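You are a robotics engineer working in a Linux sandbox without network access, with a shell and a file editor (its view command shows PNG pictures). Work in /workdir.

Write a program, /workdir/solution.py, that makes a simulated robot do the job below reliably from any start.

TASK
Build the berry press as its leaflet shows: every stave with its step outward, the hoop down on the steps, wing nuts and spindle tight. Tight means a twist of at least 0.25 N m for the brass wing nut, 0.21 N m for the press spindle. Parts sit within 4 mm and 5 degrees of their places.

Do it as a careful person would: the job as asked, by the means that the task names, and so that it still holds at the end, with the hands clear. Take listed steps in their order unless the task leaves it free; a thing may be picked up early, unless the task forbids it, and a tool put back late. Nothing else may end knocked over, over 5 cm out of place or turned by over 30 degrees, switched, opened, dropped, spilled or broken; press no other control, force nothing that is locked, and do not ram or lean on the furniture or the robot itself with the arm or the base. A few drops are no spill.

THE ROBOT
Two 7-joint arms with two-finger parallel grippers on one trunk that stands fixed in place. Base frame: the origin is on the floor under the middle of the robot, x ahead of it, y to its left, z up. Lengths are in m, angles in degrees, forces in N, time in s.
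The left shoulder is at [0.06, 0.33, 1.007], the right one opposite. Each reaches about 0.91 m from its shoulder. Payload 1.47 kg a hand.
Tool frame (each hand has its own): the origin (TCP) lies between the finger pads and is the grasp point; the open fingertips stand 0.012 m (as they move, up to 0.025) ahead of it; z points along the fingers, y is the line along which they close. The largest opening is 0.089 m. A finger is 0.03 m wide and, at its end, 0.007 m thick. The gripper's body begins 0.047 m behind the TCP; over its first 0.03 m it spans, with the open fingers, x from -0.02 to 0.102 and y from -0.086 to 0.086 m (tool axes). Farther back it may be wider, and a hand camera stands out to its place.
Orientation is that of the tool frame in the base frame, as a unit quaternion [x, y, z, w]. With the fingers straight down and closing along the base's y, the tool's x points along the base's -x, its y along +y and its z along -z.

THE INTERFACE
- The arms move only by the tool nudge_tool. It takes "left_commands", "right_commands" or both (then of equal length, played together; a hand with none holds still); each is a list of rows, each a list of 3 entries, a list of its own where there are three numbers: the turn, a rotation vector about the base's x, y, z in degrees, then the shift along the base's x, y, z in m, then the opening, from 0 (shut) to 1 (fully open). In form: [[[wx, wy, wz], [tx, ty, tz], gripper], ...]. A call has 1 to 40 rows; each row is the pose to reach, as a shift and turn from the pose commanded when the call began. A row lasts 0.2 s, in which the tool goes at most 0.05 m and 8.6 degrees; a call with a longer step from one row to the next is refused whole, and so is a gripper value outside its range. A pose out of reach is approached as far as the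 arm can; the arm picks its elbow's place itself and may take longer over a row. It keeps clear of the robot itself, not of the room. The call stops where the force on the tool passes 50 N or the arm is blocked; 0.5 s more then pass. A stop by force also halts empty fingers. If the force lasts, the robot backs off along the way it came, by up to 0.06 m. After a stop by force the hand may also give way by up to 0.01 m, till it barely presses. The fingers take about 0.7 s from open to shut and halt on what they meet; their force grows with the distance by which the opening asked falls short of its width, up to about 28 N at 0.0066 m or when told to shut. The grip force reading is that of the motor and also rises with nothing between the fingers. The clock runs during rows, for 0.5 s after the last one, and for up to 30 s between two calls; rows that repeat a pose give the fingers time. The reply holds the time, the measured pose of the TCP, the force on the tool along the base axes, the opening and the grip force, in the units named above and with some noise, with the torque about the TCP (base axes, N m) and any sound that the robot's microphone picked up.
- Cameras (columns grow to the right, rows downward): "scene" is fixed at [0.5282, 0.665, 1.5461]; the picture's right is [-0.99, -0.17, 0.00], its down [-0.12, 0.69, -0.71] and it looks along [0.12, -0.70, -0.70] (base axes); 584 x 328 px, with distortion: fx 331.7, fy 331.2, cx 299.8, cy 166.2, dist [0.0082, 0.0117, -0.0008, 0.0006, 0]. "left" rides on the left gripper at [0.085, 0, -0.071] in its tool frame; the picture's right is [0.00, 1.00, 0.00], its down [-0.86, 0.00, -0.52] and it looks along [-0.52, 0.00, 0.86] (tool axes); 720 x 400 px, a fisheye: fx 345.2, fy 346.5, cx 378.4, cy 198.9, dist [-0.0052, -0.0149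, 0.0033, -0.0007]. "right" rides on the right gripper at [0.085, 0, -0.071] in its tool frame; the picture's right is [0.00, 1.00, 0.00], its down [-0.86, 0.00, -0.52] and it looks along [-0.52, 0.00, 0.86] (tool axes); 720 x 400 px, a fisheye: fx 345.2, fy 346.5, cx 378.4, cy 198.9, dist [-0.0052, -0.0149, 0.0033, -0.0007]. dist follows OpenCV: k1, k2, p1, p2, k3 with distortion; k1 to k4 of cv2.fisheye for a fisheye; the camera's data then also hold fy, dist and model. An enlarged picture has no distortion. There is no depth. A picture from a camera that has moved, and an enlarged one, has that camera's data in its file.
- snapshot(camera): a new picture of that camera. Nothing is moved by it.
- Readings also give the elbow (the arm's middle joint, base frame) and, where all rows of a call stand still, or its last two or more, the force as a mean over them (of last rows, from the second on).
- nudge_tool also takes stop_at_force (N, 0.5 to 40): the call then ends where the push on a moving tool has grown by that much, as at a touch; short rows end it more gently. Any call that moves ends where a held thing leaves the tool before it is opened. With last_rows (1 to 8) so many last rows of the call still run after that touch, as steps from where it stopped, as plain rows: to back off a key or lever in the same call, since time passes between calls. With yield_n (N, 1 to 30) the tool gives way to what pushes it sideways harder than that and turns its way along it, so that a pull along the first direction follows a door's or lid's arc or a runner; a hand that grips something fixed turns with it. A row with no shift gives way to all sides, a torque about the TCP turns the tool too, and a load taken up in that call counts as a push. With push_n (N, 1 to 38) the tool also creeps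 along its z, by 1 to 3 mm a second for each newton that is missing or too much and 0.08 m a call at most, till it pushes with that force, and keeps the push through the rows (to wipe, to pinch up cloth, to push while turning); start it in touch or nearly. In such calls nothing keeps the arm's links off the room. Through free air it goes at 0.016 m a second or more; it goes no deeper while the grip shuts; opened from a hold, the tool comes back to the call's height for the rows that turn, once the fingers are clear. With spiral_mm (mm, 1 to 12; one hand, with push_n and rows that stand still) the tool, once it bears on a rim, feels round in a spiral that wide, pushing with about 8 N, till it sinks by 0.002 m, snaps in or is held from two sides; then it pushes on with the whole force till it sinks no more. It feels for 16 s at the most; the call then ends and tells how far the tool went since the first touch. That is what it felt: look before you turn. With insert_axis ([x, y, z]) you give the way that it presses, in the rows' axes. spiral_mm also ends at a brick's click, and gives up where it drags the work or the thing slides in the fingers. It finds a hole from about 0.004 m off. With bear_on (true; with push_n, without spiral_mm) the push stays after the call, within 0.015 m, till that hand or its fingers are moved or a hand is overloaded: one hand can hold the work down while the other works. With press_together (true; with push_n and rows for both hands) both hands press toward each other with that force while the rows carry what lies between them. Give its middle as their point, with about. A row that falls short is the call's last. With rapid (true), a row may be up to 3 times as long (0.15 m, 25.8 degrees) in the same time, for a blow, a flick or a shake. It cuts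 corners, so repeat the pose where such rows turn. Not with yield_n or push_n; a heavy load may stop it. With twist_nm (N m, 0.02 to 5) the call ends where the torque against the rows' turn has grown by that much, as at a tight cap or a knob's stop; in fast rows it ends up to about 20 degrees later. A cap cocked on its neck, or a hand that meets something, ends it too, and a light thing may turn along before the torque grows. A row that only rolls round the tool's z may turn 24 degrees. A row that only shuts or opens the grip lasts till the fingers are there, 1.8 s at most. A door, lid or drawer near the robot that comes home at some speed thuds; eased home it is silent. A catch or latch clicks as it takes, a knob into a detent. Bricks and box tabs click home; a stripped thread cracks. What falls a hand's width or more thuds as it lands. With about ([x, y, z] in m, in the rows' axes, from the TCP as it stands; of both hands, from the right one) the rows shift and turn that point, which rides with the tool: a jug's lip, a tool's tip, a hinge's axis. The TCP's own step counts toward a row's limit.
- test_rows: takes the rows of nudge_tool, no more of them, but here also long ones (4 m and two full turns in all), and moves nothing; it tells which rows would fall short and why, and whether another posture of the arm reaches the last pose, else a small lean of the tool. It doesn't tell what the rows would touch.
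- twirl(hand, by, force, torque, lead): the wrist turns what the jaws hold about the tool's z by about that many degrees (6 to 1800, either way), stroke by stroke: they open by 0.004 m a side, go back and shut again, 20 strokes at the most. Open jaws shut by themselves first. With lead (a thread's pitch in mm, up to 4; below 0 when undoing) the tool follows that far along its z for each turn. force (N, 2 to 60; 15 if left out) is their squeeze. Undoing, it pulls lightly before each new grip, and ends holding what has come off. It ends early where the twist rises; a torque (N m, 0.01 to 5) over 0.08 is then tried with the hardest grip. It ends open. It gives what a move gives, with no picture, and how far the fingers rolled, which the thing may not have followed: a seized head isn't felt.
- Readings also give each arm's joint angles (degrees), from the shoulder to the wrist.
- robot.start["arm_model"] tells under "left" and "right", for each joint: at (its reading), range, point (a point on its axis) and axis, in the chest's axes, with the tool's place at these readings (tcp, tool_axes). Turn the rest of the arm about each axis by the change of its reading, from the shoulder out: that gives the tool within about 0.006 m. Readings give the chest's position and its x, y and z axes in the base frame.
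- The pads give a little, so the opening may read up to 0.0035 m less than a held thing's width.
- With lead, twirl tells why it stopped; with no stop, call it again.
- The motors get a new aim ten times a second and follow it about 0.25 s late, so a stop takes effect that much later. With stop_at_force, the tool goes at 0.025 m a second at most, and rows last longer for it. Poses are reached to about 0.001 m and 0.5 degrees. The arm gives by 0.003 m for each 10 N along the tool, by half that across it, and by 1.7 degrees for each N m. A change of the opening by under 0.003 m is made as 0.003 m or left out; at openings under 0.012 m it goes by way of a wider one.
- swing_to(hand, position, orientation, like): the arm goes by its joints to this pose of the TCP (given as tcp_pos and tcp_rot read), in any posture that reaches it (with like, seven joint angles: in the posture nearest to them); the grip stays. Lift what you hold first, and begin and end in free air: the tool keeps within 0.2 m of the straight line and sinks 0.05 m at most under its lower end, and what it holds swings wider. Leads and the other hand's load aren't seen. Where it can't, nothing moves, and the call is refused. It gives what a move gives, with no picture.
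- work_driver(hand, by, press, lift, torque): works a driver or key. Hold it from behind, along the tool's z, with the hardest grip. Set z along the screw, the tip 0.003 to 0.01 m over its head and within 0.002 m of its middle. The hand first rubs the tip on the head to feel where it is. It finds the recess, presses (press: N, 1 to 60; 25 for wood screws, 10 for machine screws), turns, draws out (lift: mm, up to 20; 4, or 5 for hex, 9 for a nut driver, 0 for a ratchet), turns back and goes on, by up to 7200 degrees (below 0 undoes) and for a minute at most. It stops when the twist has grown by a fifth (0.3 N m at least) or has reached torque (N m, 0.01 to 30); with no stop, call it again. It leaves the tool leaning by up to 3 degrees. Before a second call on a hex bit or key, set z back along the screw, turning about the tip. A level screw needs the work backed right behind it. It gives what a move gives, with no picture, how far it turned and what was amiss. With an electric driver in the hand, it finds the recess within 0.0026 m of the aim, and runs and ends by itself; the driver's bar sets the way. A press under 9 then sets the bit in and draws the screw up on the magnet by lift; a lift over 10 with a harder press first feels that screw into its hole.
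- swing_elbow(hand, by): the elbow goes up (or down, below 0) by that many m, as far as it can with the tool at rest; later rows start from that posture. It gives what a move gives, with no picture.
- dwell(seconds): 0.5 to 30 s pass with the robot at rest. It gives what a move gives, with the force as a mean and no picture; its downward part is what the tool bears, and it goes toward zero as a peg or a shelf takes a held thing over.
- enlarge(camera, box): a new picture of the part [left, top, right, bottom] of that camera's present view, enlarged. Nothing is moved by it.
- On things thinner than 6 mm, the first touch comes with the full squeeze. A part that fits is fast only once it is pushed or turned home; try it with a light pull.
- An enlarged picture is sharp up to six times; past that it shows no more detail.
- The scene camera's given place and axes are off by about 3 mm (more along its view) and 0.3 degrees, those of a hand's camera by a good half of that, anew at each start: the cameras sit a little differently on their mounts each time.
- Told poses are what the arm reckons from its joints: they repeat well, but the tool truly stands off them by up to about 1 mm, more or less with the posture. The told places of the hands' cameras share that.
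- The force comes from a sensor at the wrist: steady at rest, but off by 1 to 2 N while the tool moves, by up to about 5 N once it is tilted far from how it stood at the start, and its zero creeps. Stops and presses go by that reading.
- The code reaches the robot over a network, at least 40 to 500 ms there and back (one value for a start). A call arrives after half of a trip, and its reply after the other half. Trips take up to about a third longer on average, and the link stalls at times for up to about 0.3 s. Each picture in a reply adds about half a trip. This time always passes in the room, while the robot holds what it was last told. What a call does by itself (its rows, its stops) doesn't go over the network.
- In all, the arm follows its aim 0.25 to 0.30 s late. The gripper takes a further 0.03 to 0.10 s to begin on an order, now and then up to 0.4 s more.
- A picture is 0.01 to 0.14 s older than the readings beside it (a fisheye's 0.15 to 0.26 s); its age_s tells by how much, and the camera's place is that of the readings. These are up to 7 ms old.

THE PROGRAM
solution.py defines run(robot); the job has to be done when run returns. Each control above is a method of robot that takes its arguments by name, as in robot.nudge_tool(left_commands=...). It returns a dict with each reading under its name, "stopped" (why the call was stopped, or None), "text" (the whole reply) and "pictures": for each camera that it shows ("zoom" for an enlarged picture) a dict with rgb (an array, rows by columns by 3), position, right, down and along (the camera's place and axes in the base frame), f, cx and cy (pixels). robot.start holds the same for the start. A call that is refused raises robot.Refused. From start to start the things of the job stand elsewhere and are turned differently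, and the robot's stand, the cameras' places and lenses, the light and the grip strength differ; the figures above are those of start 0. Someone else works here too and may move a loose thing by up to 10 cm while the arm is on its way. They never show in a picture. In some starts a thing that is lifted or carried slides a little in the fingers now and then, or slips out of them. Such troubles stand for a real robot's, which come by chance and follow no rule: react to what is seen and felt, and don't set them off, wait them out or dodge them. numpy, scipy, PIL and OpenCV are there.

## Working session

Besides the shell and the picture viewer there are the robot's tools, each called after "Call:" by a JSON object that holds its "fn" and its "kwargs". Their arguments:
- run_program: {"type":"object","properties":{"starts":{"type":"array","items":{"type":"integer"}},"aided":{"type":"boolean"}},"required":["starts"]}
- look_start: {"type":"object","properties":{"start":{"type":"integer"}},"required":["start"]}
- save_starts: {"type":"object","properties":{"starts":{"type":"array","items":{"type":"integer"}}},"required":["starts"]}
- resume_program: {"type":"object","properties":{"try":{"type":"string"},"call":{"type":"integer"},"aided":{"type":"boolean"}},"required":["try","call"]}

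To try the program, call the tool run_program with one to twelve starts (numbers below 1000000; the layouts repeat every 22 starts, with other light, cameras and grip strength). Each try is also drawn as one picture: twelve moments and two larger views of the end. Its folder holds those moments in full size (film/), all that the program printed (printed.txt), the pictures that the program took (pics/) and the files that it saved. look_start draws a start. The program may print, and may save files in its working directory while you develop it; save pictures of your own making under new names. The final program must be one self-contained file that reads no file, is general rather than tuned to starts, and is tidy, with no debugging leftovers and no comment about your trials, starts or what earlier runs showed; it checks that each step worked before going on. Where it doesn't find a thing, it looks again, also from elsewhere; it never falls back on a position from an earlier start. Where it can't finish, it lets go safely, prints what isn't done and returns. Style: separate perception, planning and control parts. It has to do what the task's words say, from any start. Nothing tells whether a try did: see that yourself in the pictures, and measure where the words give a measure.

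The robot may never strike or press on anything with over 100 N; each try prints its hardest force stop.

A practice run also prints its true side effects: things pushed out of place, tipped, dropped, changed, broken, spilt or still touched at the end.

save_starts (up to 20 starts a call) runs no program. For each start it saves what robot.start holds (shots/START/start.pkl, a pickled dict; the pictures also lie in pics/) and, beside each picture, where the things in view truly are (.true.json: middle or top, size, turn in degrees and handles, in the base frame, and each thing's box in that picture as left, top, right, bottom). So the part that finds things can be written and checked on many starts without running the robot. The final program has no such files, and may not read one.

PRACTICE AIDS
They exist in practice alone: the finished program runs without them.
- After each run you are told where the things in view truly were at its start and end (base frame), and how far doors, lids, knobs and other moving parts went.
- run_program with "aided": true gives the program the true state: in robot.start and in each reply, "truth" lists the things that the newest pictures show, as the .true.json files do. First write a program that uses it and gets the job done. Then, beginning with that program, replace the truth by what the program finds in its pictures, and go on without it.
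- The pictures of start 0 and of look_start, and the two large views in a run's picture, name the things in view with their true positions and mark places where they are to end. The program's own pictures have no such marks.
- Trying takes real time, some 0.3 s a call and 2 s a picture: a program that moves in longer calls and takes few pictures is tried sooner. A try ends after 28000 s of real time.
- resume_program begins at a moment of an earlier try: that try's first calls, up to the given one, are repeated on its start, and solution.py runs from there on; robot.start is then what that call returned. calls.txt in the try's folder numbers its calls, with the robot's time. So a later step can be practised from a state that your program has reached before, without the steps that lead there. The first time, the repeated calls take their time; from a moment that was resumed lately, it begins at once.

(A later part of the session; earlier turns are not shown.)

```bash
cd /workdir && cat src/60_job.py
```

```text
# ======================================================================================================================
# The job
# ======================================================================================================================

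class Impasse(Exception):
    """The job cannot be finished."""


class Bench:
    """The two hands, and what is known of the things on the table.

    `built` has each fitted part's pose in the pan's frame; `seats` are those that are still to be filled.
    """

    SURVEY = {"left": [(0.69, 0.36), (0.54, 0.27), (0.69, 0.15), (0.54, 0.05)],
              "right": [(0.54, -0.44), (0.69, -0.36), (0.54, -0.22), (0.69, -0.12)]}
    SECOND_SURVEY = {"left": [(0.6, 0.48), (0.75, 0.27), (0.46, 0.16), (0.62, 0.02)],
                     "right": [(0.62, -0.55), (0.75, -0.42), (0.46, -0.32), (0.75, -0.24), (0.6, -0.08)]}

    def __init__(self, robot):
        readings = dict(robot.start)
        self.hands = [Hand(robot, side, readings) for side in ("left", "right")]
        self.arms = [hand.arm for hand in self.hands]
        self.things, self.built, self.seats, self.ground = [], {}, leaflet_seats(), None

    def loose(self, kind=None):
        return [thing for thing in self.things if thing not in self.built and kind in (None, thing.kind)]

    @property
    def pan(self):
        return self.loose(PAN)[0]

    def relief(self, *without):
        """The heights of all things but the given ones, and of the hands that hold any of them."""
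        busy = [hand.gripper for hand in self.hands if hand.load and hand.load not in without]
        return Relief(self.ground, [thing for thing in self.things if thing not in without] + busy)

    @staticmethod
    def rest_pose(hand):
        """Tool pose out of the other hand's way, with the camera turned toward the middle of the table."""
        return displaced(tool_pose([0.5, 0.42 * hand.arm.sign, 1.06], 0, 25), -X * 30 * hand.arm.sign, 0)

    @staticmethod
    def overhead(hand, x, y):
        """Tool pose that has the camera high over a spot, or as near to that as the arm gets."""
        pose = tool_pose(Z * 0, 0, 31 + 60 * max(0, 0.69 - x))
        return hand.arm.within_reach(shift([x, y, 1.16] - apply(pose, CAMERA[:3, 3])) @ pose)

    def travel(self, hand, end):
        """Takes a hand over everything to a pose, or to as near above it as is clear; an arm that has flipped over is set right first."""
        relief, points = self.relief(hand.load), hand.points
        ends = [lifted(end, max(0, relief.rise(apply(end, points), margin))) for margin in (5, 2, 1)]
        end = hand.arm.within_reach(next(filter(hand.arm.reaches, ends), ends[0]))
        if apart(hand.pose, end) < 2 * MM and norm(rotation_between(hand.pose, end)) < 1.5 and not hand.tangled:
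            return
        planner = RoutePlanner(relief, hand.arm, points)
        route = None if hand.tangled else planner.best(hand.pose, end, hand.reading("joint angles")[6])
        if route is None:
            hand.move(*planner.way_up(hand.pose), step=0.005, stop_at_force=15)
            hand.untangle()
            route = planner.best(hand.pose, end, hand.reading("joint angles")[6])
        if route is None:
            raise Setback("there is no clear way for the hand")
        roomy, tight = planner.split(route) if hand.load else (route, [])
        if hand.move(*roomy) or apart(hand.pose, roomy[-1]) > 0.012:
            raise Setback("the hand was held up on its way")
        if tight and hand.move(*tight, step=0.005, stop_at_force=7):
            hand.move(roomy[-1], step=0.01)

    def use(self, arm):
        """Gets the other hand out of the way; returns the hand of the arm."""
        for hand in self.hands:
            if hand.arm is not arm and not hand.load:
                self.travel(hand, self.rest_pose(hand))
        return self.hands[self.arms.index(arm)]

    def views_over(self, hand, spots):
        views = []
        hand.width = FULL_OPENING
        for spot in spots:
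            if self.ground:
                self.travel(hand, self.overhead(hand, *spot))
            else:
                hand.move(self.overhead(hand, *spot))
            views.append(hand.look())
        return views

    def survey(self, spots):
        return [view for hand in self.hands if not hand.load for view in self.views_over(self.use(hand.arm), spots[hand.side])]

    def take_stock(self):
        """Calibrates the cameras and finds all parts of the kit."""
        waiting = list(self.hands)
        for hand in self.hands * 2:
            with contextlib.suppress(Setback):
                if hand in waiting:
                    hand.swing(hand.arm.posture(self.overhead(hand, *self.SURVEY[hand.side][0])).joints)
                    waiting.remove(hand)
        views = []
        for hand in self.hands:
            own = self.views_over(hand, self.SURVEY[hand.side])
            hand.move(self.rest_pose(hand))
            hand.mount = camera_mount(own)
            for view in own:
                view.pose = view.told @ hand.mount
            views += own
        self.things = find_kit(views)
        if missing_from(self.things):
            for hand in self.hands:
                views += self.views_over(hand, self.SECOND_SURVEY[hand.side])
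                hand.move(self.rest_pose(hand))
            self.things = find_kit(views)
        if missing_from(self.things):
            raise Impasse("not found: " + ", ".join(kind.name for kind in missing_from(self.things)))
        self.ground = Ground(views, self.things)

    def locate(self, part, place):
        """Finds a part again, first around a place and then all over the table."""
        hand = min((hand for hand in self.hands if not hand.load), key=lambda hand: norm(place - hand.arm.shoulder))
        spots = [(max(place[0] + dx, 0.46), place[1] + dy * hand.arm.sign) for dx, dy in ((-0.1, -0.06), (0.02, 0.07))]
        search = Search(self.views_over(self.use(hand.arm), spots), place - 0.27, place + 0.27, self.ground)
        if part.kind is self.seats[0].kind and norm((place - self.pan.middle)[:2]) < 0.14:
            self.seek_in_seat(part, self.seats[0], search.views)
        track(search, self.loose(), self.things, part)
        for spots, enough in ((self.SURVEY, 0.47), (self.SECOND_SURVEY, LEAST_LIKENESS)):
            if part.likeness < enough:
                track(Search(self.survey(spots), *WORK_AREA, self.ground), self.loose(), self.things, part)
        self.follow_pan()
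        if part.likeness < LEAST_LIKENESS:
            raise Impasse(f"the {part.kind.name} is not to be found")

    def seek_in_seat(self, part, seat, views):
        """Takes a part that was lost over the press to have dropped into its seat, if the views show it there."""
        self.register(views[0])
        dropped, others = part.at(self.pan.pose @ seat.pose), [thing for thing in self.things if thing is not part]
        fit_seated(dropped, dropped.pose, seat.entry, views, others)
        if likeness(dropped, views, others) > LEAST_LIKENESS + 0.1:
            part.pose = dropped.pose

    def follow_pan(self):
        self.pan.pose = levelled(self.pan.pose)
        for part, place in self.built.items():
            part.pose = self.pan.pose @ place

    def register(self, view):
        """Corrects the pose of the press to what a view shows; returns their agreement. A level view tells no distance."""
        before, level = lifted(self.pan.pose, TABLE - self.pan.pose[2, 3]), view.pose[2, 2] > -0.3
        slack = (2, 0.03, 0.5, 0.05, 0.05, 0.05) if level else (4, 4, 0.5, 0.05, 0.05, 0.7)
        pan, others = self.pan.at(before), [thing for thing in self.things if thing is not self.pan]
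        score = fit_pose(pan, [view], others, 4 * MM, slack, frame(pan.middle, pan.middle - view.eye, Z))
        if score > LEAST_AGREEMENT:
            self.pan.pose = pan.pose
        nudged = [displaced(before, Z * yaw, [x, y, 0]) for x, y, yaw in box(*[np.linspace(-0.012, 0.012, 5)] * 2, (-5, 0, 5))]
        if score < 0.7 and not level and best_fit(pan, nudged, [view], others, slack) > max(score + 0.12, 0.72):
            self.pan.pose = pan.pose
        self.follow_pan()
        return score

    def watch(self, hand):
        """Views of the press from the hand that works at it and, from the side, from the other one."""
        view, other = hand.look(), self.hands[hand is self.hands[0]]
        self.register(view)
        side = other.look(np.vstack([apply(self.pan.pose, PAN.shape.corners), hand.pose[:3, 3]]))
        side.fingers.append(hand.gripper)
        return [view, side] if align(side, self.pan, self.things) > LEAST_AGREEMENT else [view]

    def measure(self, hand, views):
        """Finds how the load sits in a hand; returns whether that is much as it was thought to be."""
        part, before = hand.load, hand.load.pose
        fit_held(part, hand.pose, hand.opening, views, self.things)
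        hand.hold = inverse(hand.pose) @ part.pose
        return norm(apply(part.pose - before, part.shape.corners), axis=1).max() < 5 * MM


class Handler:
    """Takes parts up, puts them down, and recovers from setbacks."""

    ATTEMPTS = 14
    EASY = 6

    def __init__(self, bench):
        self.bench = bench
        self.part = self.origin = None
        self.shunned = []

    def persist(self, step, *arguments):
        """Repeats a step till it reports success; after a setback, the part in question is put down and found again."""
        setback = None
        for _ in range(self.ATTEMPTS):
            try:
                if setback and self.part:
                    self.recover()
                setback = None
                if step(*arguments):
                    self.shunned.clear()
                    return
            except Setback as error:
                setback = error
                print(f"Setback: {setback}.")
        raise Impasse(setback or "a step did not come off")

    def recover(self):
        for hand in self.bench.hands:
            if hand.load is self.part:
                self.put_aside(hand)
        place = self.part.middle
        if self.origin is not None:
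            self.part.pose, self.origin = self.origin, None
        self.bench.locate(self.part, place)

    def plan(self, part, ends, entry, arms=None):
        return GraspPlanner(self.bench.relief(part), arms or self.bench.arms, part.kind, entry).best([part.pose], ends, self.shunned)

    def choose(self, parts, ends, entry):
        """The first of some parts that has an easy transfer, else the one with the least hard, and that transfer."""
        best = parts[0], None
        for part in parts:
            transfer = self.plan(part, ends, entry)
            if transfer and transfer.cost < self.EASY:
                return part, transfer
            if transfer and (best[1] is None or transfer.cost < best[1].cost - 1):
                best = part, transfer
        return best

    def close_in(self, hand, part, pose, opening=0.0):
        """Takes an open hand to a pose near a part, and makes sure of how that lies."""
        hand.width = max(0.06, opening)
        self.bench.travel(hand, pose)
        if hand.tangled:
            self.bench.travel(hand, pose)
        if refit(part, [hand.look(apply(part.pose, part.shape.corners))], self.bench.things) < LEAST_AGREEMENT + 0.12 * (part.kind is NUT):
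            raise Setback(f"the {part.kind.name} is not where it was")

    def sight(self, hand, part, transfer):
        """Takes a close look at a part that is to be grasped; returns the tool pose for that."""
        grasp, planned = transfer.grasp, transfer.start @ transfer.grasp.tool
        self.shunned.append(planned)
        self.close_in(hand, part, planned @ transfer.approach, grasp.opening)
        change, pads = part.pose @ inverse(self.origin), apply(planned, Z * 0.015)
        tool = shift(apply(change, pads)) @ turn(Z * (heading((change @ planned)[:3, 1]) - heading(planned[:3, 1]))) @ shift(-pads) @ planned
        if apart(tool, planned) > 3 * MM or norm(rotation_between(self.origin, part.pose)) > 4:
            room = self.bench.relief(part).clearance(apply(tool, hand_points(grasp.width, grasp.opening)))
            if not (room and hand.arm.reaches(tool) and is_sound(part.shape, inverse(tool) @ part.pose, grasp.width)):
                self.part = None
                raise Setback(f"the {part.kind.name} needs another grasp")
        part.pose = change @ transfer.start
        return tool

    def grasp(self, part, transfer):
        """Closes a hand on a part; returns that hand. A part that rolls up between the fingers is let settle there first."""
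        self.part, self.origin = part, part.pose
        hand, grasp = self.bench.use(transfer.arm), transfer.grasp
        tool = self.sight(hand, part, transfer)
        hand.width = grasp.opening
        before = tool @ transfer.approach
        hand.move_over(before)
        hand.move(before, tool, step=0.005, stop_at_force=7)
        if apart(hand.pose, tool) > 3.5 * MM or not -4.5 * MM < hand.grip(0) - grasp.width < 2 * MM:
            hand.grip(min(grasp.opening, hand.opening + 5 * MM))
            hand.release(grasp.opening, transfer.approach)
            raise Setback(f"the fingers did not get round the {part.kind.name}")
        self.shunned.pop()
        hand.load, hand.grasp = part, grasp
        hand.hold = shift(apply(inverse(hand.pose), tool[:3, 3]) * [1, 0, 1]) @ inverse(tool) @ part.pose
        return hand

    def take(self, part, transfer):
        """Lifts a part; one that sticks or slides toward the fingertips is set back."""
        hand = self.grasp(part, transfer)
        start, opening = hand.aim, hand.opening
        if hand.move(lifted(start, 0.04), step=0.01) or hand.opening < opening - 3 * MM:
            hand.feel(start, 4)
            hand.release(transfer.grasp.opening, transfer.approach)
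            raise Setback(f"the {part.kind.name} did not come along")
        return hand

    def let_go(self, hand, retreat):
        self.origin = None
        hand.release(hand.grasp.opening, retreat)

    def put_down(self, hand, end, retreat):
        self.bench.travel(hand, lifted(end, HOVER) @ inverse(hand.hold))
        if not self.bench.measure(hand, [hand.look()]):
            self.bench.travel(hand, lifted(end, HOVER) @ inverse(hand.hold))
        tool = end @ inverse(hand.hold)
        hand.feel(tool, 4, beyond=0.012)
        self.let_go(hand, retreat)

    def put_aside(self, hand):
        """Leaves the load of a hand on a free spot of the table."""
        self.part, kind = hand.load, hand.load.kind
        relief = self.bench.relief(hand.load)
        planner, grasp = GraspPlanner(relief, [hand.arm], kind, HOVER), hand.grasp._replace(tool=inverse(hand.hold))
        for drop, rest in itertools.product((0, 0.008, 0.025), [*steady_rests(kind), kind.resting(self.part.pose)]):
            ends = [lifted(pose, drop) @ twin for pose in sum(resting_places(self.part, rest, relief, hand.arm, 8), []) for twin in kind.twins]
            end = planner.best_end(hand.arm, grasp, ends)
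            if end is not None:
                return self.put_down(hand, end, shift(-Z * GraspPlanner.VIEWING))
        raise Impasse(f"there is no room to put the {kind.name} down")

    def ferry(self, part, ends, entry):
        """Moves a part that cannot go straight to its place to where it is easier to take."""
        transfer = plan_ferry(self.bench.relief(part), self.bench.arms, part, ends, entry, self.shunned)
        if transfer:
            self.put_down(self.take(part, transfer), transfer.end, transfer.retreat)
        else:
            self.push(part)
        self.bench.locate(part, part.middle)

    def push(self, part):
        """Pushes a part that cannot be grasped where it lies into the open."""
        self.part, self.origin = part, part.pose
        arm = min(self.bench.arms, key=lambda arm: norm(part.middle - arm.shoulder))
        poses = plan_push(self.bench.relief(part), arm, part)
        if poses is None:
            raise Setback(f"there is no way to take the {part.kind.name}")
        hand, (start, end) = self.bench.use(arm), poses
        self.close_in(hand, part, lifted(start, 0.045))
        self.origin = None
        hand.grip(0)
        if hand.feel(start, 5) < 4 * MM:
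            hand.move(lifted(end, (hand.aim - start)[2, 3]), step=0.005, stop_at_force=5)
        hand.move(lifted(hand.aim, 0.035), step=0.01)
        part.pose = shift((end - start)[:3, 3]) @ part.pose


class Assembly:
    """Goes through the steps of the leaflet."""

    def __init__(self, robot):
        self.bench = Bench(robot)
        self.handler = Handler(self.bench)
        self.seats = self.bench.seats
        self.pulls = 0

    def build(self):
        self.bench.take_stock()
        for step in (self.lift_beam, self.draw_pan_near, self.lay_beam_aside):
            self.handler.persist(step)
        self.seats[:12] = [seat for half in (self.seats[:6], self.seats[6:12]) for seat in sorted(half, key=self.nearness)]
        while self.seats:
            self.handler.persist(self.install, self.seats[0])
            if self.seats[0].kind in THREADS:
                self.handler.persist(self.tighten, self.seats[0], self.handler.part)
            self.seats.pop(0)

    def withdraw(self):
        """Puts down what is still held and takes both hands clear."""
        for hand in self.bench.hands if self.bench.ground else ():
            with contextlib.suppress(Setback, Impasse):
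                if hand.load:
                    self.handler.put_aside(hand)
            with contextlib.suppress(Setback):
                self.bench.travel(hand, self.bench.rest_pose(hand))

    def lift_beam(self):
        """Holds the beam out of the pan's way."""
        beam = self.bench.loose(BEAM)[0]
        for arm in self.bench.arms:
            transfer = self.handler.plan(beam, [beam.pose], 0.06, [arm])
            if transfer:
                hand = self.handler.take(beam, transfer)
                self.bench.travel(hand, tool_pose([0.68, 0.31 * arm.sign, 0.92], 0 if abs(heading(hand.pose[:3, 0])) < 150 else 180))
                break
        return True

    def draw_pan_near(self):
        """Gives the pan a pull toward where the hands reach all of it; returns True once none is needed."""
        bench, pan = self.bench, self.bench.pan
        hand = next(hand for hand in bench.hands[::-1] if not hand.load)
        relief = bench.relief(pan, *(other.load for other in bench.hands))
        pull = DragPlanner(relief, bench.arms, pan, bench.loose(STAVE)).best(hand.arm)
        if pull is None or self.pulls == 3:
            return True
        transfer, way = pull
        self.handler.grasp(pan, transfer)
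        self.pulls += 1
        with contextlib.suppress(Setback):
            hand.drag([pose @ inverse(hand.hold) for pose in way[1:]])
        hand.grasp = hand.grasp._replace(opening=hand.grasp.width + 6 * MM)
        self.handler.let_go(hand, transfer.retreat)
        bench.locate(pan, pan.middle)
        return False

    def lay_beam_aside(self):
        for hand in self.bench.hands:
            if hand.load:
                self.handler.put_aside(self.bench.use(hand.arm))
        return True

    def nearness(self, seat):
        """Within a step of the leaflet the far seats come first, while there is room to lean the hand."""
        return -min(norm((self.bench.pan.pose @ seat.pose)[:2, 3] - arm.shoulder[:2]) for arm in self.bench.arms)

    def candidates(self, seat):
        """The loose parts for a seat, the fittest first: each hand serves the seats on its own side."""
        pan, (left, right) = self.bench.pan, self.bench.arms

        def leftness(point):
            return norm(point - right.shoulder) - norm(point - left.shoulder)

        def unfitness(part):
            distance = norm((part.middle - pan.pose[:3, 3])[:2])
            return distance > 0.1, (part.middle[1] > pan.pose[1, 3]) != (match.middle[1] > pan.pose[1, 3]), part.pose[2, 2] < 0.9, distance

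        parts = sorted(self.bench.loose(seat.kind), key=lambda part: leftness(part.middle))
        places = [leftness((pan.pose @ other.pose)[:3, 3]) for other in self.seats if other.kind is seat.kind]
        match = parts[sum(place < places[0] for place in places)]
        return sorted(parts, key=unfitness)

    def install(self, seat):
        """Brings a part to its seat, or a stage nearer; returns whether it now sits there."""
        bench, handler = self.bench, self.handler
        place, parts = bench.pan.pose @ seat.pose, self.candidates(seat)
        if any(self.accept(seat, part) for part in parts):
            return True
        if seat.kind is HOOP and apart(parts[0].pose, place) < 0.02:
            return self.inspect(self.press_down(parts[0]), seat, parts[0])
        twins = [turn(Z * angle) for angle in range(0, 360, 20)] if seat.kind in THREADS else seat.kind.twins
        ends, entry = [lifted(place, seat.gap) @ twin for twin in twins], seat.entry - seat.gap + HOVER
        strayed = norm((parts[0].middle - bench.pan.pose[:3, 3])[:2]) < 0.1
        part, transfer = handler.choose(parts[:1 if strayed else 4], ends, entry)
        if transfer is None:
            handler.ferry(part, ends, entry)
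            return False
        hand = handler.take(part, transfer)
        handler.shunned.append(transfer.end @ transfer.grasp.tool)
        end = frame(transfer.end[:3, 3], (handler.shunned[-1] @ hand.hold)[:3, 1], Z) if seat.kind in THREADS else transfer.end
        self.insert(hand, seat, inverse(bench.pan.pose) @ end, entry)
        handler.let_go(hand, transfer.retreat)
        return self.inspect(hand, seat, part)

    def insert(self, hand, seat, place, entry):
        """Lowers the load of a hand from the height `entry` to a place in the pan's frame."""
        bench = self.bench
        for _ in range(4):
            bench.travel(hand, lifted(bench.pan.pose @ place, entry) @ inverse(hand.hold))
            if not bench.measure(hand, bench.watch(hand)):
                continue
            tool, beyond = bench.pan.pose @ place @ inverse(hand.hold), 5 * MM * (seat.gap < 0.01)
            if bench.relief(hand.load).rise(apply(tool, hand.gripper.shape.skin), 0) > 3 * MM:
                break
            for _ in range(2):
                if hand.feel(tool, 5, beyond) < 3.5 * MM:
                    return
                sank = hand.wiggle_in()
                if (hand.pose - tool)[2, 3] < 3.5 * MM:
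                    return
                if not sank:
                    break
                tool = lifted(hand.pose, (tool - hand.pose)[2, 3])
            hand.move(lifted(hand.pose, entry - (hand.pose - tool)[2, 3]), step=0.008)
        raise Setback(f"{seat.name} did not go in")

    def inspect(self, hand, seat, part):
        """Looks how a part that was let go over its seat has settled; returns True if it sits there."""
        bench, views = self.bench, self.bench.watch(hand)
        if fit_seated(part, bench.pan.pose @ seat.pose, seat.gap + 0.008, views, bench.things) < LEAST_AGREEMENT or not self.accept(seat, part):
            raise Setback(f"{seat.name} is not seen in its place")
        return True

    def accept(self, seat, part):
        """Counts a part as built in if it sits in its seat, or on its thread. The beam then serves as a landmark with the pan."""
        bench = self.bench
        if not sits(part, bench.pan.pose @ seat.pose, seat.gap + 3 * MM if seat.kind in THREADS else 0):
            return False
        self.handler.part, bench.built[part] = part, inverse(bench.pan.pose) @ part.pose
        if seat.kind is BEAM:
            bench.things.remove(part)
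            bench.pan.shape = bench.pan.shape.joined(part.shape, seat.pose[:3, 3])
        return True

    def press_down(self, hoop):
        """Presses with shut fingers on the high side of a hoop that has stuck on the staves; returns the hand."""
        self.handler.part = hoop
        rim = max(apply(hoop.pose, circle(0.0775, 0.016)), key=lambda point: point[2])
        poses = [frame(rim + Z * fingertip(0), sign * (rim - hoop.middle), -Z) for sign in (1, -1)]
        arm, tool = easiest(self.bench.arms, poses)
        hand = self.bench.use(arm)
        hand.grip(0)
        self.bench.travel(hand, lifted(tool, HOVER))
        hand.feel(tool, 15, beyond=0.03)
        hand.move(lifted(hand.aim, 0.06), step=0.02)
        hand.grip(0.06)
        return hand

    def tighten(self, seat, part):
        """Screws a part down from above; returns whether it ended tight on its seat."""
        bench, thread = self.bench, THREADS[seat.kind]
        width, span = seat.kind.grips[0].width, np.ptp(part.shape.corners[:, 0])
        stance = tool_pose(Z * (3.5 * MM + fingertip(width)))
        arm, tool = easiest(bench.arms, [levelled(part.pose) @ twin @ stance for twin in seat.kind.twins])
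        hand = bench.use(arm)
        hand.width = span + 10 * MM
        bench.travel(hand, arm.leaned_into_reach(lifted(tool, 0.05), 0.05))
        self.inspect(hand, seat, part)
        place = bench.pan.pose @ seat.pose
        tool = min((levelled(part.pose) @ twin @ stance for twin in seat.kind.twins), key=lambda pose: norm(pose - hand.pose))
        hand.move(lifted(tool, 0.024))
        if hand.feel(tool, 7) > 3.5 * MM:
            raise Setback(f"the fingers did not get round {seat.name}")
        tight = hand.screw(thread, (place @ stance)[2, 3])
        hand.move(lifted(hand.aim, 0.024), arm.leaned_into_reach(lifted(hand.aim, 0.05), 0.05), step=0.02)
        return self.inspect(hand, seat, part) and tight and sits(part, bench.pan.pose @ seat.pose)


def run(robot):
    assembly = Assembly(robot)
    try:
        assembly.build()
        print("The berry press is built.")
    except (Setback, Impasse) as reason:
        print(f"Stopped, because {reason}. Not done: {', '.join(seat.name for seat in assembly.seats)}.")
    finally:
        assembly.withdraw()
```

```bash
cd /workdir && cat src/42_planner.py
```

```text
class Relief:
    """The heights of everything on the table, grown by a series of margins (in millimetres)."""

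    PATCH = Patch((0.3, -0.75), (1.1, 0.65), MM)
    MARGINS = (0, 1, 2, 3, 5, 8, 12, 20)

    def __init__(self, ground, things):
        self.ground = ground
        heights = cv2.resize(ground.heights.astype(np.float32), self.PATCH.size[::-1], interpolation=cv2.INTER_NEAREST)
        for thing in things:
            points = apply(thing.pose, thing.shape.skin)
            np.maximum.at(heights, self.PATCH.cells(points), points[:, 2].astype(np.float32))
        self.levels = {0: heights}
        for less, margin in zip(self.MARGINS, self.MARGINS[1:]):
            heights = cv2.dilate(heights, disc(margin - less))
            self.levels[margin] = heights + 0.5 * MM + (margin - 0.5) * MM * ramp(heights - TABLE, 0.012, 0.06)

    def rise(self, points, margin):
        """How far the points have to rise to be clear by the margin."""
        return (self.levels[margin][self.PATCH.cells(points)] - points[:, 2]).max()

    def clearance(self, points):
        """The widest margin by which the points are clear; 0 if they are not."""
        cells, heights = np.ravel_multi_index(self.PATCH.cells(points), self.PATCH.size), points[:, 2]
        for margin in self.MARGINS[:0:-1]:
            within = self.levels[margin].take(cells) > heights
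            if not within.any():
                return margin
            cells, heights = cells[within], heights[within]
        return 0


@functools.cache
def hand_points(width, opening):
    """Points on the gripper, in the tool frame, as it goes between two openings."""
    return np.vstack([gripper_shape(round(opening / MM)).skin, gripper_shape(round(width / MM)).points])


def load_points(shape, hold):
    """Points on a held part, in the tool frame, with room for it to slide in the fingers."""
    points = apply(hold, shape.skin[::3])
    return np.vstack([points, points - 12 * MM * hold[:3, 2]])


def forearm_points(posture):
    """Points under the wrist and the forearm."""
    return np.vstack([circle(0.045, -0.05, 8) + point for point in np.linspace(posture.wrist, posture.elbow, 6)[:4]])


def is_sound(shape, hold, width):
    """Whether both pads, and nothing else of the hand, meet a part at an opening."""
    points = apply(hold, shape.skin)
    x, y, z = points.T
    y = y[(np.abs(x) < 14 * MM) & (z < fingertip(width) - 1.5 * MM) & (np.abs(y) < width / 2 + 2 * MM)]
    return len(y) > 0 and np.ptp(y) > width - 2.5 * MM and not gripper_shape(round(width / MM) + 2).contains(points)


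HOVER = 25 * MM
Grasp = collections.namedtuple("Grasp", "tool width opening")
Transfer = collections.namedtuple("Transfer", "cost arm grasp start end approach retreat")


class GraspPlanner:
    """Chooses the arm and the grasp with which a part gets from where it is to one of the poses where it should be."""

    DEPTHS = ((9, 0), (14, 0.3), (5, 0.8), (2, 3))
    OFFSETS = ((0, 0), (-5, 0.6), (5, 0.6), (-9, 1.6), (9, 1.6))
    GAPS = ((14, 0), (7, 1.2))
    STEEPEST_PICK, STEEPEST_PUT = 65, 100
    LEAST_CROWDING = 0.3
    VIEWING = 0.06

    def __init__(self, relief, arms, kind, entry, grips=None):
        """`entry` is the height from which the part is lowered."""
        self.relief, self.arms, self.kind, self.entry = relief, arms, kind, entry
        self.grips = grips or kind.grips
        choices = itertools.product(self.DEPTHS, self.OFFSETS, self.GAPS)
        self.variants = sorted((sum(cost for _, cost in choice), *(size * MM for size, _ in choice)) for choice in choices)

    def best(self, starts, ends, shunned=()):
        """The cheapest transfer, or None. Tool poses near the `shunned` ones cost extra."""
        best = Transfer(np.inf, *[None] * 6)
        starts = [start @ twin for start in starts for twin in self.kind.twins]
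        for grip in self.grips:
            if grip.cost + 3 * self.LEAST_CROWDING < best.cost:
                best = self._improved(best, self._approaches(grip, starts, ends), grip.width, shunned)
        return best if best.arm else None

    def _improved(self, best, approaches, width, shunned):
        for cost, arm, basis, picks, puts in sorted(approaches, key=lambda a: a[3][0][0] + a[4][0][0]):
            for extra, depth, offset, gap in self.variants:
                spare = best.cost - cost - extra
                if picks[0][0] + puts[0][0] + 2 * self.LEAST_CROWDING >= spare:
                    break
                grasp = Grasp(basis @ shift([offset, 0, depth - fingertip(width)]), width, width + gap)
                pick_cost, pick = self._roomiest(grasp, picks, spare - puts[0][0], shunned)
                put_cost, put = self._roomiest(grasp, puts, spare - pick_cost, shunned) if pick is not None else (0, None)
                approach = None if put is None else self._way_out(arm, grasp, pick, self.VIEWING)
                retreat = None if approach is None else self._way_out(arm, grasp, put, self.entry)
                if retreat is not None:
                    best = Transfer(cost + extra + pick_cost + put_cost, arm, grasp, pick, put, approach, retreat)
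        return best

    def best_end(self, arm, grasp, ends):
        """The best of the poses in which to leave a part that is already held, or None."""
        tilts = [(angle_between(pose[:3, :3] @ grasp.tool[:3, 2], -Z), pose) for pose in ends]
        options = [(tilt, pose) for tilt, pose in tilts if tilt < self.STEEPEST_PUT]
        return self._roomiest(grasp, self._stances(arm, grasp.tool, options, self.entry), np.inf, ())[1]

    def _approaches(self, grip, starts, ends):
        point, line, width, cost = grip
        for sign, angle in itertools.product((1, -1), np.arange(0, 360, 7.5)):
            basis = frame(point, sign * line, apply(turn(line * angle), -Y if abs(line[2]) > 0.9 else -Z))
            upper = [[(angle_between(pose[:3, :3] @ basis[:3, 2], -Z), pose) for pose in poses
                      if -pose[2, :3] @ basis[:3, 2] > np.cos(np.radians(limit)) and abs(pose[2, :3] @ line) < 0.45]
                     for poses, limit in ((starts, self.STEEPEST_PICK), (ends, self.STEEPEST_PUT))]
            usual = basis @ shift(Z * (self.DEPTHS[0][0] * MM - fingertip(width)))
            for arm in self.arms if all(upper) else ():
                picks = self._stances(arm, usual, upper[0], self.VIEWING)
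                puts = picks and self._stances(arm, usual, upper[1], self.entry)
                if puts:
                    yield cost, arm, basis, picks, puts

    def _stances(self, arm, hold, options, rise):
        """Those of the part's poses at which the arm can hold it this way, with their costs, the cheapest first."""
        stances = []
        for tilt, pose in options:
            tool = pose @ hold
            low = arm.posture(tool)
            high = low and arm.posture(lifted(tool, rise), low.joints[6])
            if high and self.relief.rise(forearm_points(low), 20) < 0:
                stances.append(((tilt / 40) ** 2 + 0.5 * max(low.strain, high.strain), pose))
        return sorted(stances, key=lambda stance: stance[0])

    def _roomiest(self, grasp, stances, limit, shunned):
        best = None
        for cost, pose in stances:
            if cost + self.LEAST_CROWDING >= limit:
                break
            tool = pose @ grasp.tool
            room = self.relief.clearance(apply(tool, hand_points(grasp.width, grasp.opening)))
            cost += 6 / room + sum(apart(tool, other) < 0.03 and norm(tool - other) < 0.3 for other in shunned) if room else np.inf
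            if cost < limit:
                limit, best = cost, pose
        return limit, best

    def _way_out(self, arm, grasp, pose, rise):
        """The shift, in the tool frame, by which the open hand gets clear of the part; None if the grasp is not sound."""
        tool = pose @ grasp.tool
        if not (arm.posture(tool) and arm.posture(lifted(tool, rise)) and is_sound(self.kind.shape, inverse(grasp.tool), grasp.width)):
            return None
        own = hand_points(grasp.width, grasp.opening)
        for direction in (tool[2, :3], -Z):
            steps = [tool @ shift(direction * length) for length in np.linspace(0, self.VIEWING, 5)]
            if arm.posture(steps[-1]) and not any(self._touches(step, grasp.opening, pose) or self.relief.rise(apply(step, own), 1) > 0 for step in steps):
                points = np.vstack([hand_points(grasp.width, grasp.width), load_points(self.kind.shape, inverse(grasp.tool))])
                free = self.kind is PAN or RoutePlanner(self.relief, arm, points).can_leave(lifted(tool, rise))
                return shift(direction * self.VIEWING) if free else None
        return None

    def _touches(self, tool, opening, pose):
        return gripper_shape(round(opening / MM)).contains(apply(inverse(tool) @ pose, self.kind.shape.skin))


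def sweep(start, end, laps):
    """Poses from one tool pose to another that swing and roll the tool separately; `laps` adds full rolls."""
    def parts(pose):
        swing = unit(np.cross(-Z, pose[:3, 2])) * angle_between(-Z, pose[:3, 2])
        return np.array([*pose[:3, 3], *swing, heading((turn(-swing) @ pose)[:3, 0])])

    first, change = parts(start), parts(end) - parts(start)
    change[6] = wrapped(change[6]) + 360 * laps
    count = int(max(norm(change[:3]) / 0.04, norm(change[3:]) / 7)) + 1
    blends = first + np.linspace(0, 1, count + 1)[1:, None] * change
    return [shift(blend[:3]) @ turn(blend[3:6]) @ tool_pose(Z * 0, blend[6]) for blend in blends]


class RoutePlanner:
    """Finds a way for a hand: up, across over everything, and down."""

    MARGINS = ((20, 12), (12, 5), (8, 2))

    def __init__(self, relief, arm, points):
        """`points` lie on the hand and on what it holds, in the tool frame."""
        self.relief, self.arm, self.points = relief, arm, points

    def best(self, start, end, roll):
        """Poses that lead from one tool pose, with the last joint at `roll`, to another; None if there is no way."""
        goal = self.arm.posture(end)
        if goal is None:
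            return None
        rooms = [self.relief.clearance(apply(pose, self.points)) for pose in (start, end)]
        for (margin, tightest), inward, rise in itertools.product(self.MARGINS, (0, 0.05, 0.12), np.arange(0, 0.33, 0.015)):
            height = max(start[2, 3], end[2, 3]) + rise
            up, down = self._climb(start, height, inward), self._climb(end, height, inward)[::-1]
            for across in sorted((sweep(up[-1], down[0], laps) for laps in (-1, 0, 1)), key=len)[:2]:
                legs = ([up[-1], *across], margin), (up, min(tightest, rooms[0])), (down, min(tightest, rooms[1]))
                if all(self._clear(*leg) for leg in legs) and abs(self._final_roll(up[1:] + across + down, roll) - goal.joints[6]) < 45:
                    return up[1:] + across + down[1:]
        return None

    def split(self, route):
        """A route divided into the part that is well clear of everything, and the tight end of it."""
        tail = [route[-1]]
        for count in range(len(route) - 1, 0, -1):
            for pose in interpolate(route[count], route[count - 1], 0.005):
                if self.relief.rise(apply(tail[-1], self.points), 12) <= 0:
                    return [*route[:count], tail[-1]], [*route[count:]] * (len(tail) > 1)
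                tail.append(pose)
        return route[:1], route[1:]

    def way_up(self, pose):
        return self._climb(pose, pose[2, 3] + max(0, self.relief.rise(apply(pose, self.points), 12)) + 0.03, 0)

    def can_leave(self, pose):
        return self._clear(self.way_up(pose), min(3, self.relief.clearance(apply(pose, self.points))))

    def _climb(self, pose, height, inward):
        """The corners of a way up that leans toward the shoulder where the arm would get too short."""
        corners, depth = [pose], pose[2, 3] - apply(pose, self.points)[:, 2].min()
        for level in np.linspace(pose[2, 3], height, int((height - pose[2, 3]) / 0.02) + 2)[1:]:
            lower, straight = pose, lifted(pose, level - pose[2, 3])
            pose = self.arm.leaned_into_reach(straight, depth)
            if not np.allclose(pose, straight):
                corners.append(lower)
        return [*corners, pose, shift(self.arm.inward(pose) * inward) @ pose]

    def _clear(self, poses, margin):
        steps = (pose for pair in zip(poses, poses[1:]) for pose in interpolate(*pair, 0.022, 8))
        return not margin or all(self.relief.rise(apply(pose, self.points), margin) <= 0 for pose in steps)

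    def _final_roll(self, poses, roll):
        for pose in poses:
            posture = self.arm.posture(pose, roll)
            if posture is None or self.relief.rise(forearm_points(posture), 12) > 0:
                return np.inf
            roll = posture.joints[6]
        return roll


class DragPlanner:
    """Plans how the pan, too heavy to lift, is slid to where the hands reach all of it from above.

    Drawn by a point off its middle, it swings in behind that point like a trailer.
    """

    FOOT_RADIUS = 0.1
    OUTLINE = np.vstack([circle(0.1), box((-0.126, 0.126), (-0.014, 0.014), [0])])

    def __init__(self, relief, arms, pan, staves):
        self.relief, self.arms, self.pan, self.staves = relief, arms, pan, staves

    def slid(self, pinch, pulls):
        """The poses of the pan after each of the straight pulls on a point of it."""
        lever = self.pan.pose[:3, :3] @ (pinch * [1, 1, 0])
        skew = np.radians(wrapped(heading(lever) - heading(pulls.T)))
        decay = np.exp(-norm(pulls, axis=1) * norm(lever) / (lever @ lever + self.FOOT_RADIUS ** 2))
        swings = turns(Z, np.degrees(2 * np.arctan(np.tan(skew / 2) * decay) - skew))
        poses = np.tile(self.pan.pose, (len(pulls), 1, 1))
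        poses[:, :3, :3] = swings @ self.pan.pose[:3, :3]
        poses[:, :3, 3] += lever + pulls - swings @ lever
        return poses

    def awkwardness(self, poses):
        """For each pose of the pan, how far it is from easy reach and how much its rods crowd the staves in the racks."""
        def placed(points):
            return points @ poses[:, :3, :3].transpose(0, 2, 1) + poses[:, None, :3, 3]

        def reach(points, arms):
            return np.min([norm((points - arm.shoulder)[..., :2], axis=2) for arm in arms], 0).max(1)

        rods, pockets = placed(RODS), placed(circle(POCKET_RADIUS, 0, 12))
        beyond = [reach(rods, self.arms[1:]) - 0.65, 4 * (reach(rods, self.arms) - 0.67), reach(pockets, self.arms) - 0.66]
        gaps = [norm(apply(inverse(stave.pose), rods)[..., :2] / [0.055, 0.09], axis=2) for stave in self.staves]
        inland = self.relief.ground.inland[Ground.PATCH.cells(placed(self.OUTLINE))].min(1)
        return (np.maximum(beyond, 0) ** 2).sum(0) / 0.03 ** 2 + sum(ramp(gap, 1.1, 0.7).sum(1) for gap in gaps) + 200 * ramp(inland, 0.012, 0)

    def best(self, arm):
        """A grasp and the poses through which it takes the pan; None where no pull is worth it."""
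        pulls = box(np.arange(-0.26, 0.1, 0.008), np.arange(-0.16, 0.161, 0.01), [0])
        pulls = pulls[norm(pulls, axis=1) > 0.02]
        skin = PAN.shape.skin[(PAN.shape.skin[:, 2] < 0.008) & (norm(PAN.shape.skin, axis=1) > 0.085)] + 4 * MM * Z
        limit, best = self.awkwardness(self.pan.pose[None])[0] - 1.5, None
        options = [(self.awkwardness(self.slid(grip.point, pulls)) + 2 * norm(pulls, axis=1), grip) for grip in PAN.grips]
        for costs, grip in sorted(options, key=lambda option: option[0].min()):
            for k in np.argsort(costs)[:(costs < limit).sum()]:
                way = self.slid(grip.point, np.linspace(0, pulls[k], int(norm(pulls[k]) / 0.008) + 2))
                if self.relief.rise(apply(way[-1], skin), 8) < 0 and all(self.relief.rise(apply(pose, skin), 2) < 0 for pose in way[:2:-1]):
                    transfer = GraspPlanner(self.relief, [arm], PAN, GraspPlanner.VIEWING, grips=[grip]).best([way[0]], [way[-1]])
                    if transfer and costs[k] + 0.2 * transfer.cost < limit:
                        limit, best = costs[k] + 0.2 * transfer.cost, (transfer, way)
                    break
        return best


def steady_rests(kind):
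    """The ways in which a part can safely be left on the table, the handiest first. A wing nut rights itself from a slant."""
    slanted = [NUT.resting(turn(X * pitch)) for pitch in (0, 25, 90, 128)]
    return {TUBE: kind.rests[::-1], SPINDLE: kind.rests[1:2], NUT: slanted}.get(kind, kind.rests)


def unhandiness(relief, arm, spot):
    """How far a spot on the table is from an arm's easy reach, how crowded, and how near to the edge."""
    crowding = max(0, relief.rise(circle(0.03) + spot, 20)) + max(0, relief.rise(circle(0.06, 0.04) + spot, 20))
    return max(0.58, norm((spot - arm.shoulder)[:2])) + 2 * crowding + 2 * max(0, 0.1 - relief.ground.from_edge(spot))


def resting_places(part, rest, relief, arm, count):
    """For each of some free spots, the nearest and handiest first, the poses in which a part can be left there."""
    spots = [spot for spot in Patch((0.5, -0.55), (0.88, 0.4), 0.02).points(TABLE).reshape(-1, 3) if relief.ground.from_edge(spot) > 0.035]
    skin, places = part.shape.skin[::5], {}
    for spot in sorted(spots, key=lambda spot: unhandiness(relief, arm, spot) + 0.4 * norm(spot - part.middle)):
        if len(places) < count and all(norm(spot - other) > 0.035 for other in places):
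            poses = [shift(spot - TABLE * Z) @ turn(Z * yaw) @ rest for yaw in range(0, 360, 20)]
            poses = [pose for pose in poses if relief.ground.from_edge(apply(pose, part.shape.corners)) > 0 and relief.rise(apply(pose, skin), 12) < 2 * MM]
            if poses:
                places[tuple(spot)] = poses
    return list(places.values())


def plan_ferry(relief, arms, part, ends, entry, shunned):
    """A transfer to a free spot from which a part can go on to one of the ends, else just to a handier one; or None."""
    kind, fallback = part.kind, None
    arm = min(arms, key=lambda arm: norm(part.middle + ends[0][:3, 3] - 2 * arm.shoulder))
    for rest in steady_rests(kind):
        for poses in resting_places(part, rest, relief, arm, 5):
            poses = [pose for pose in poses if pose[0, 2] < 0.3 and norm(apply(pose - part.pose, kind.shape.middle)) > 0.03]
            first = GraspPlanner(relief, arms, kind, HOVER).best([part.pose], poses, shunned)
            if first and GraspPlanner(relief, arms, kind, entry).best([first.end], ends):
                return first
            fallback = fallback or first
        if fallback:
            break
    return fallback


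def plan_push(relief, arm, part):
    """The tool poses between which shut fingers push a part that cannot be grasped to a handier spot; or None."""
    skin, foot = apply(part.pose, part.shape.skin), np.array([*part.middle[:2], TABLE])
    touching = max(0, relief.rise(skin, 1)) + MM
    pushes = [bearing(angle) * length for angle in range(0, 360, 15) for length in (0.03, 0.06, 0.1)]
    for push in sorted(pushes, key=lambda push: unhandiness(relief, arm, foot + push) + 20 * max(0, relief.rise(skin + push, 12))):
        if relief.ground.from_edge(skin + push) < 0.02 or any(relief.rise(skin + step, 1) > touching for step in np.linspace(0, 1.2 * push, 20)):
            continue
        behind = unit(push) * (((skin - foot) @ unit(push)).min() - 0.016)
        for side in (1, -1):
            start = frame(foot + behind + Z * (fingertip(0) + 2 * HOVER), side * push, -Z)
            start = lifted(arm.leaned_into_reach(start, fingertip(0), 50), -2 * HOVER)
            steps = [shift(step) @ start for step in np.linspace(0, push + 0.009 * unit(push), 20)]
            rise = max(relief.rise(apply(step, hand_points(MM, MM)), 3) for step in steps) + MM
            if TABLE + rise < skin[:, 2].max() - 7 * MM and arm.posture(steps[0]) and arm.posture(lifted(steps[-1], 2 * HOVER)):
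                return lifted(steps[0], rise), lifted(steps[-1], rise)
    return None
```

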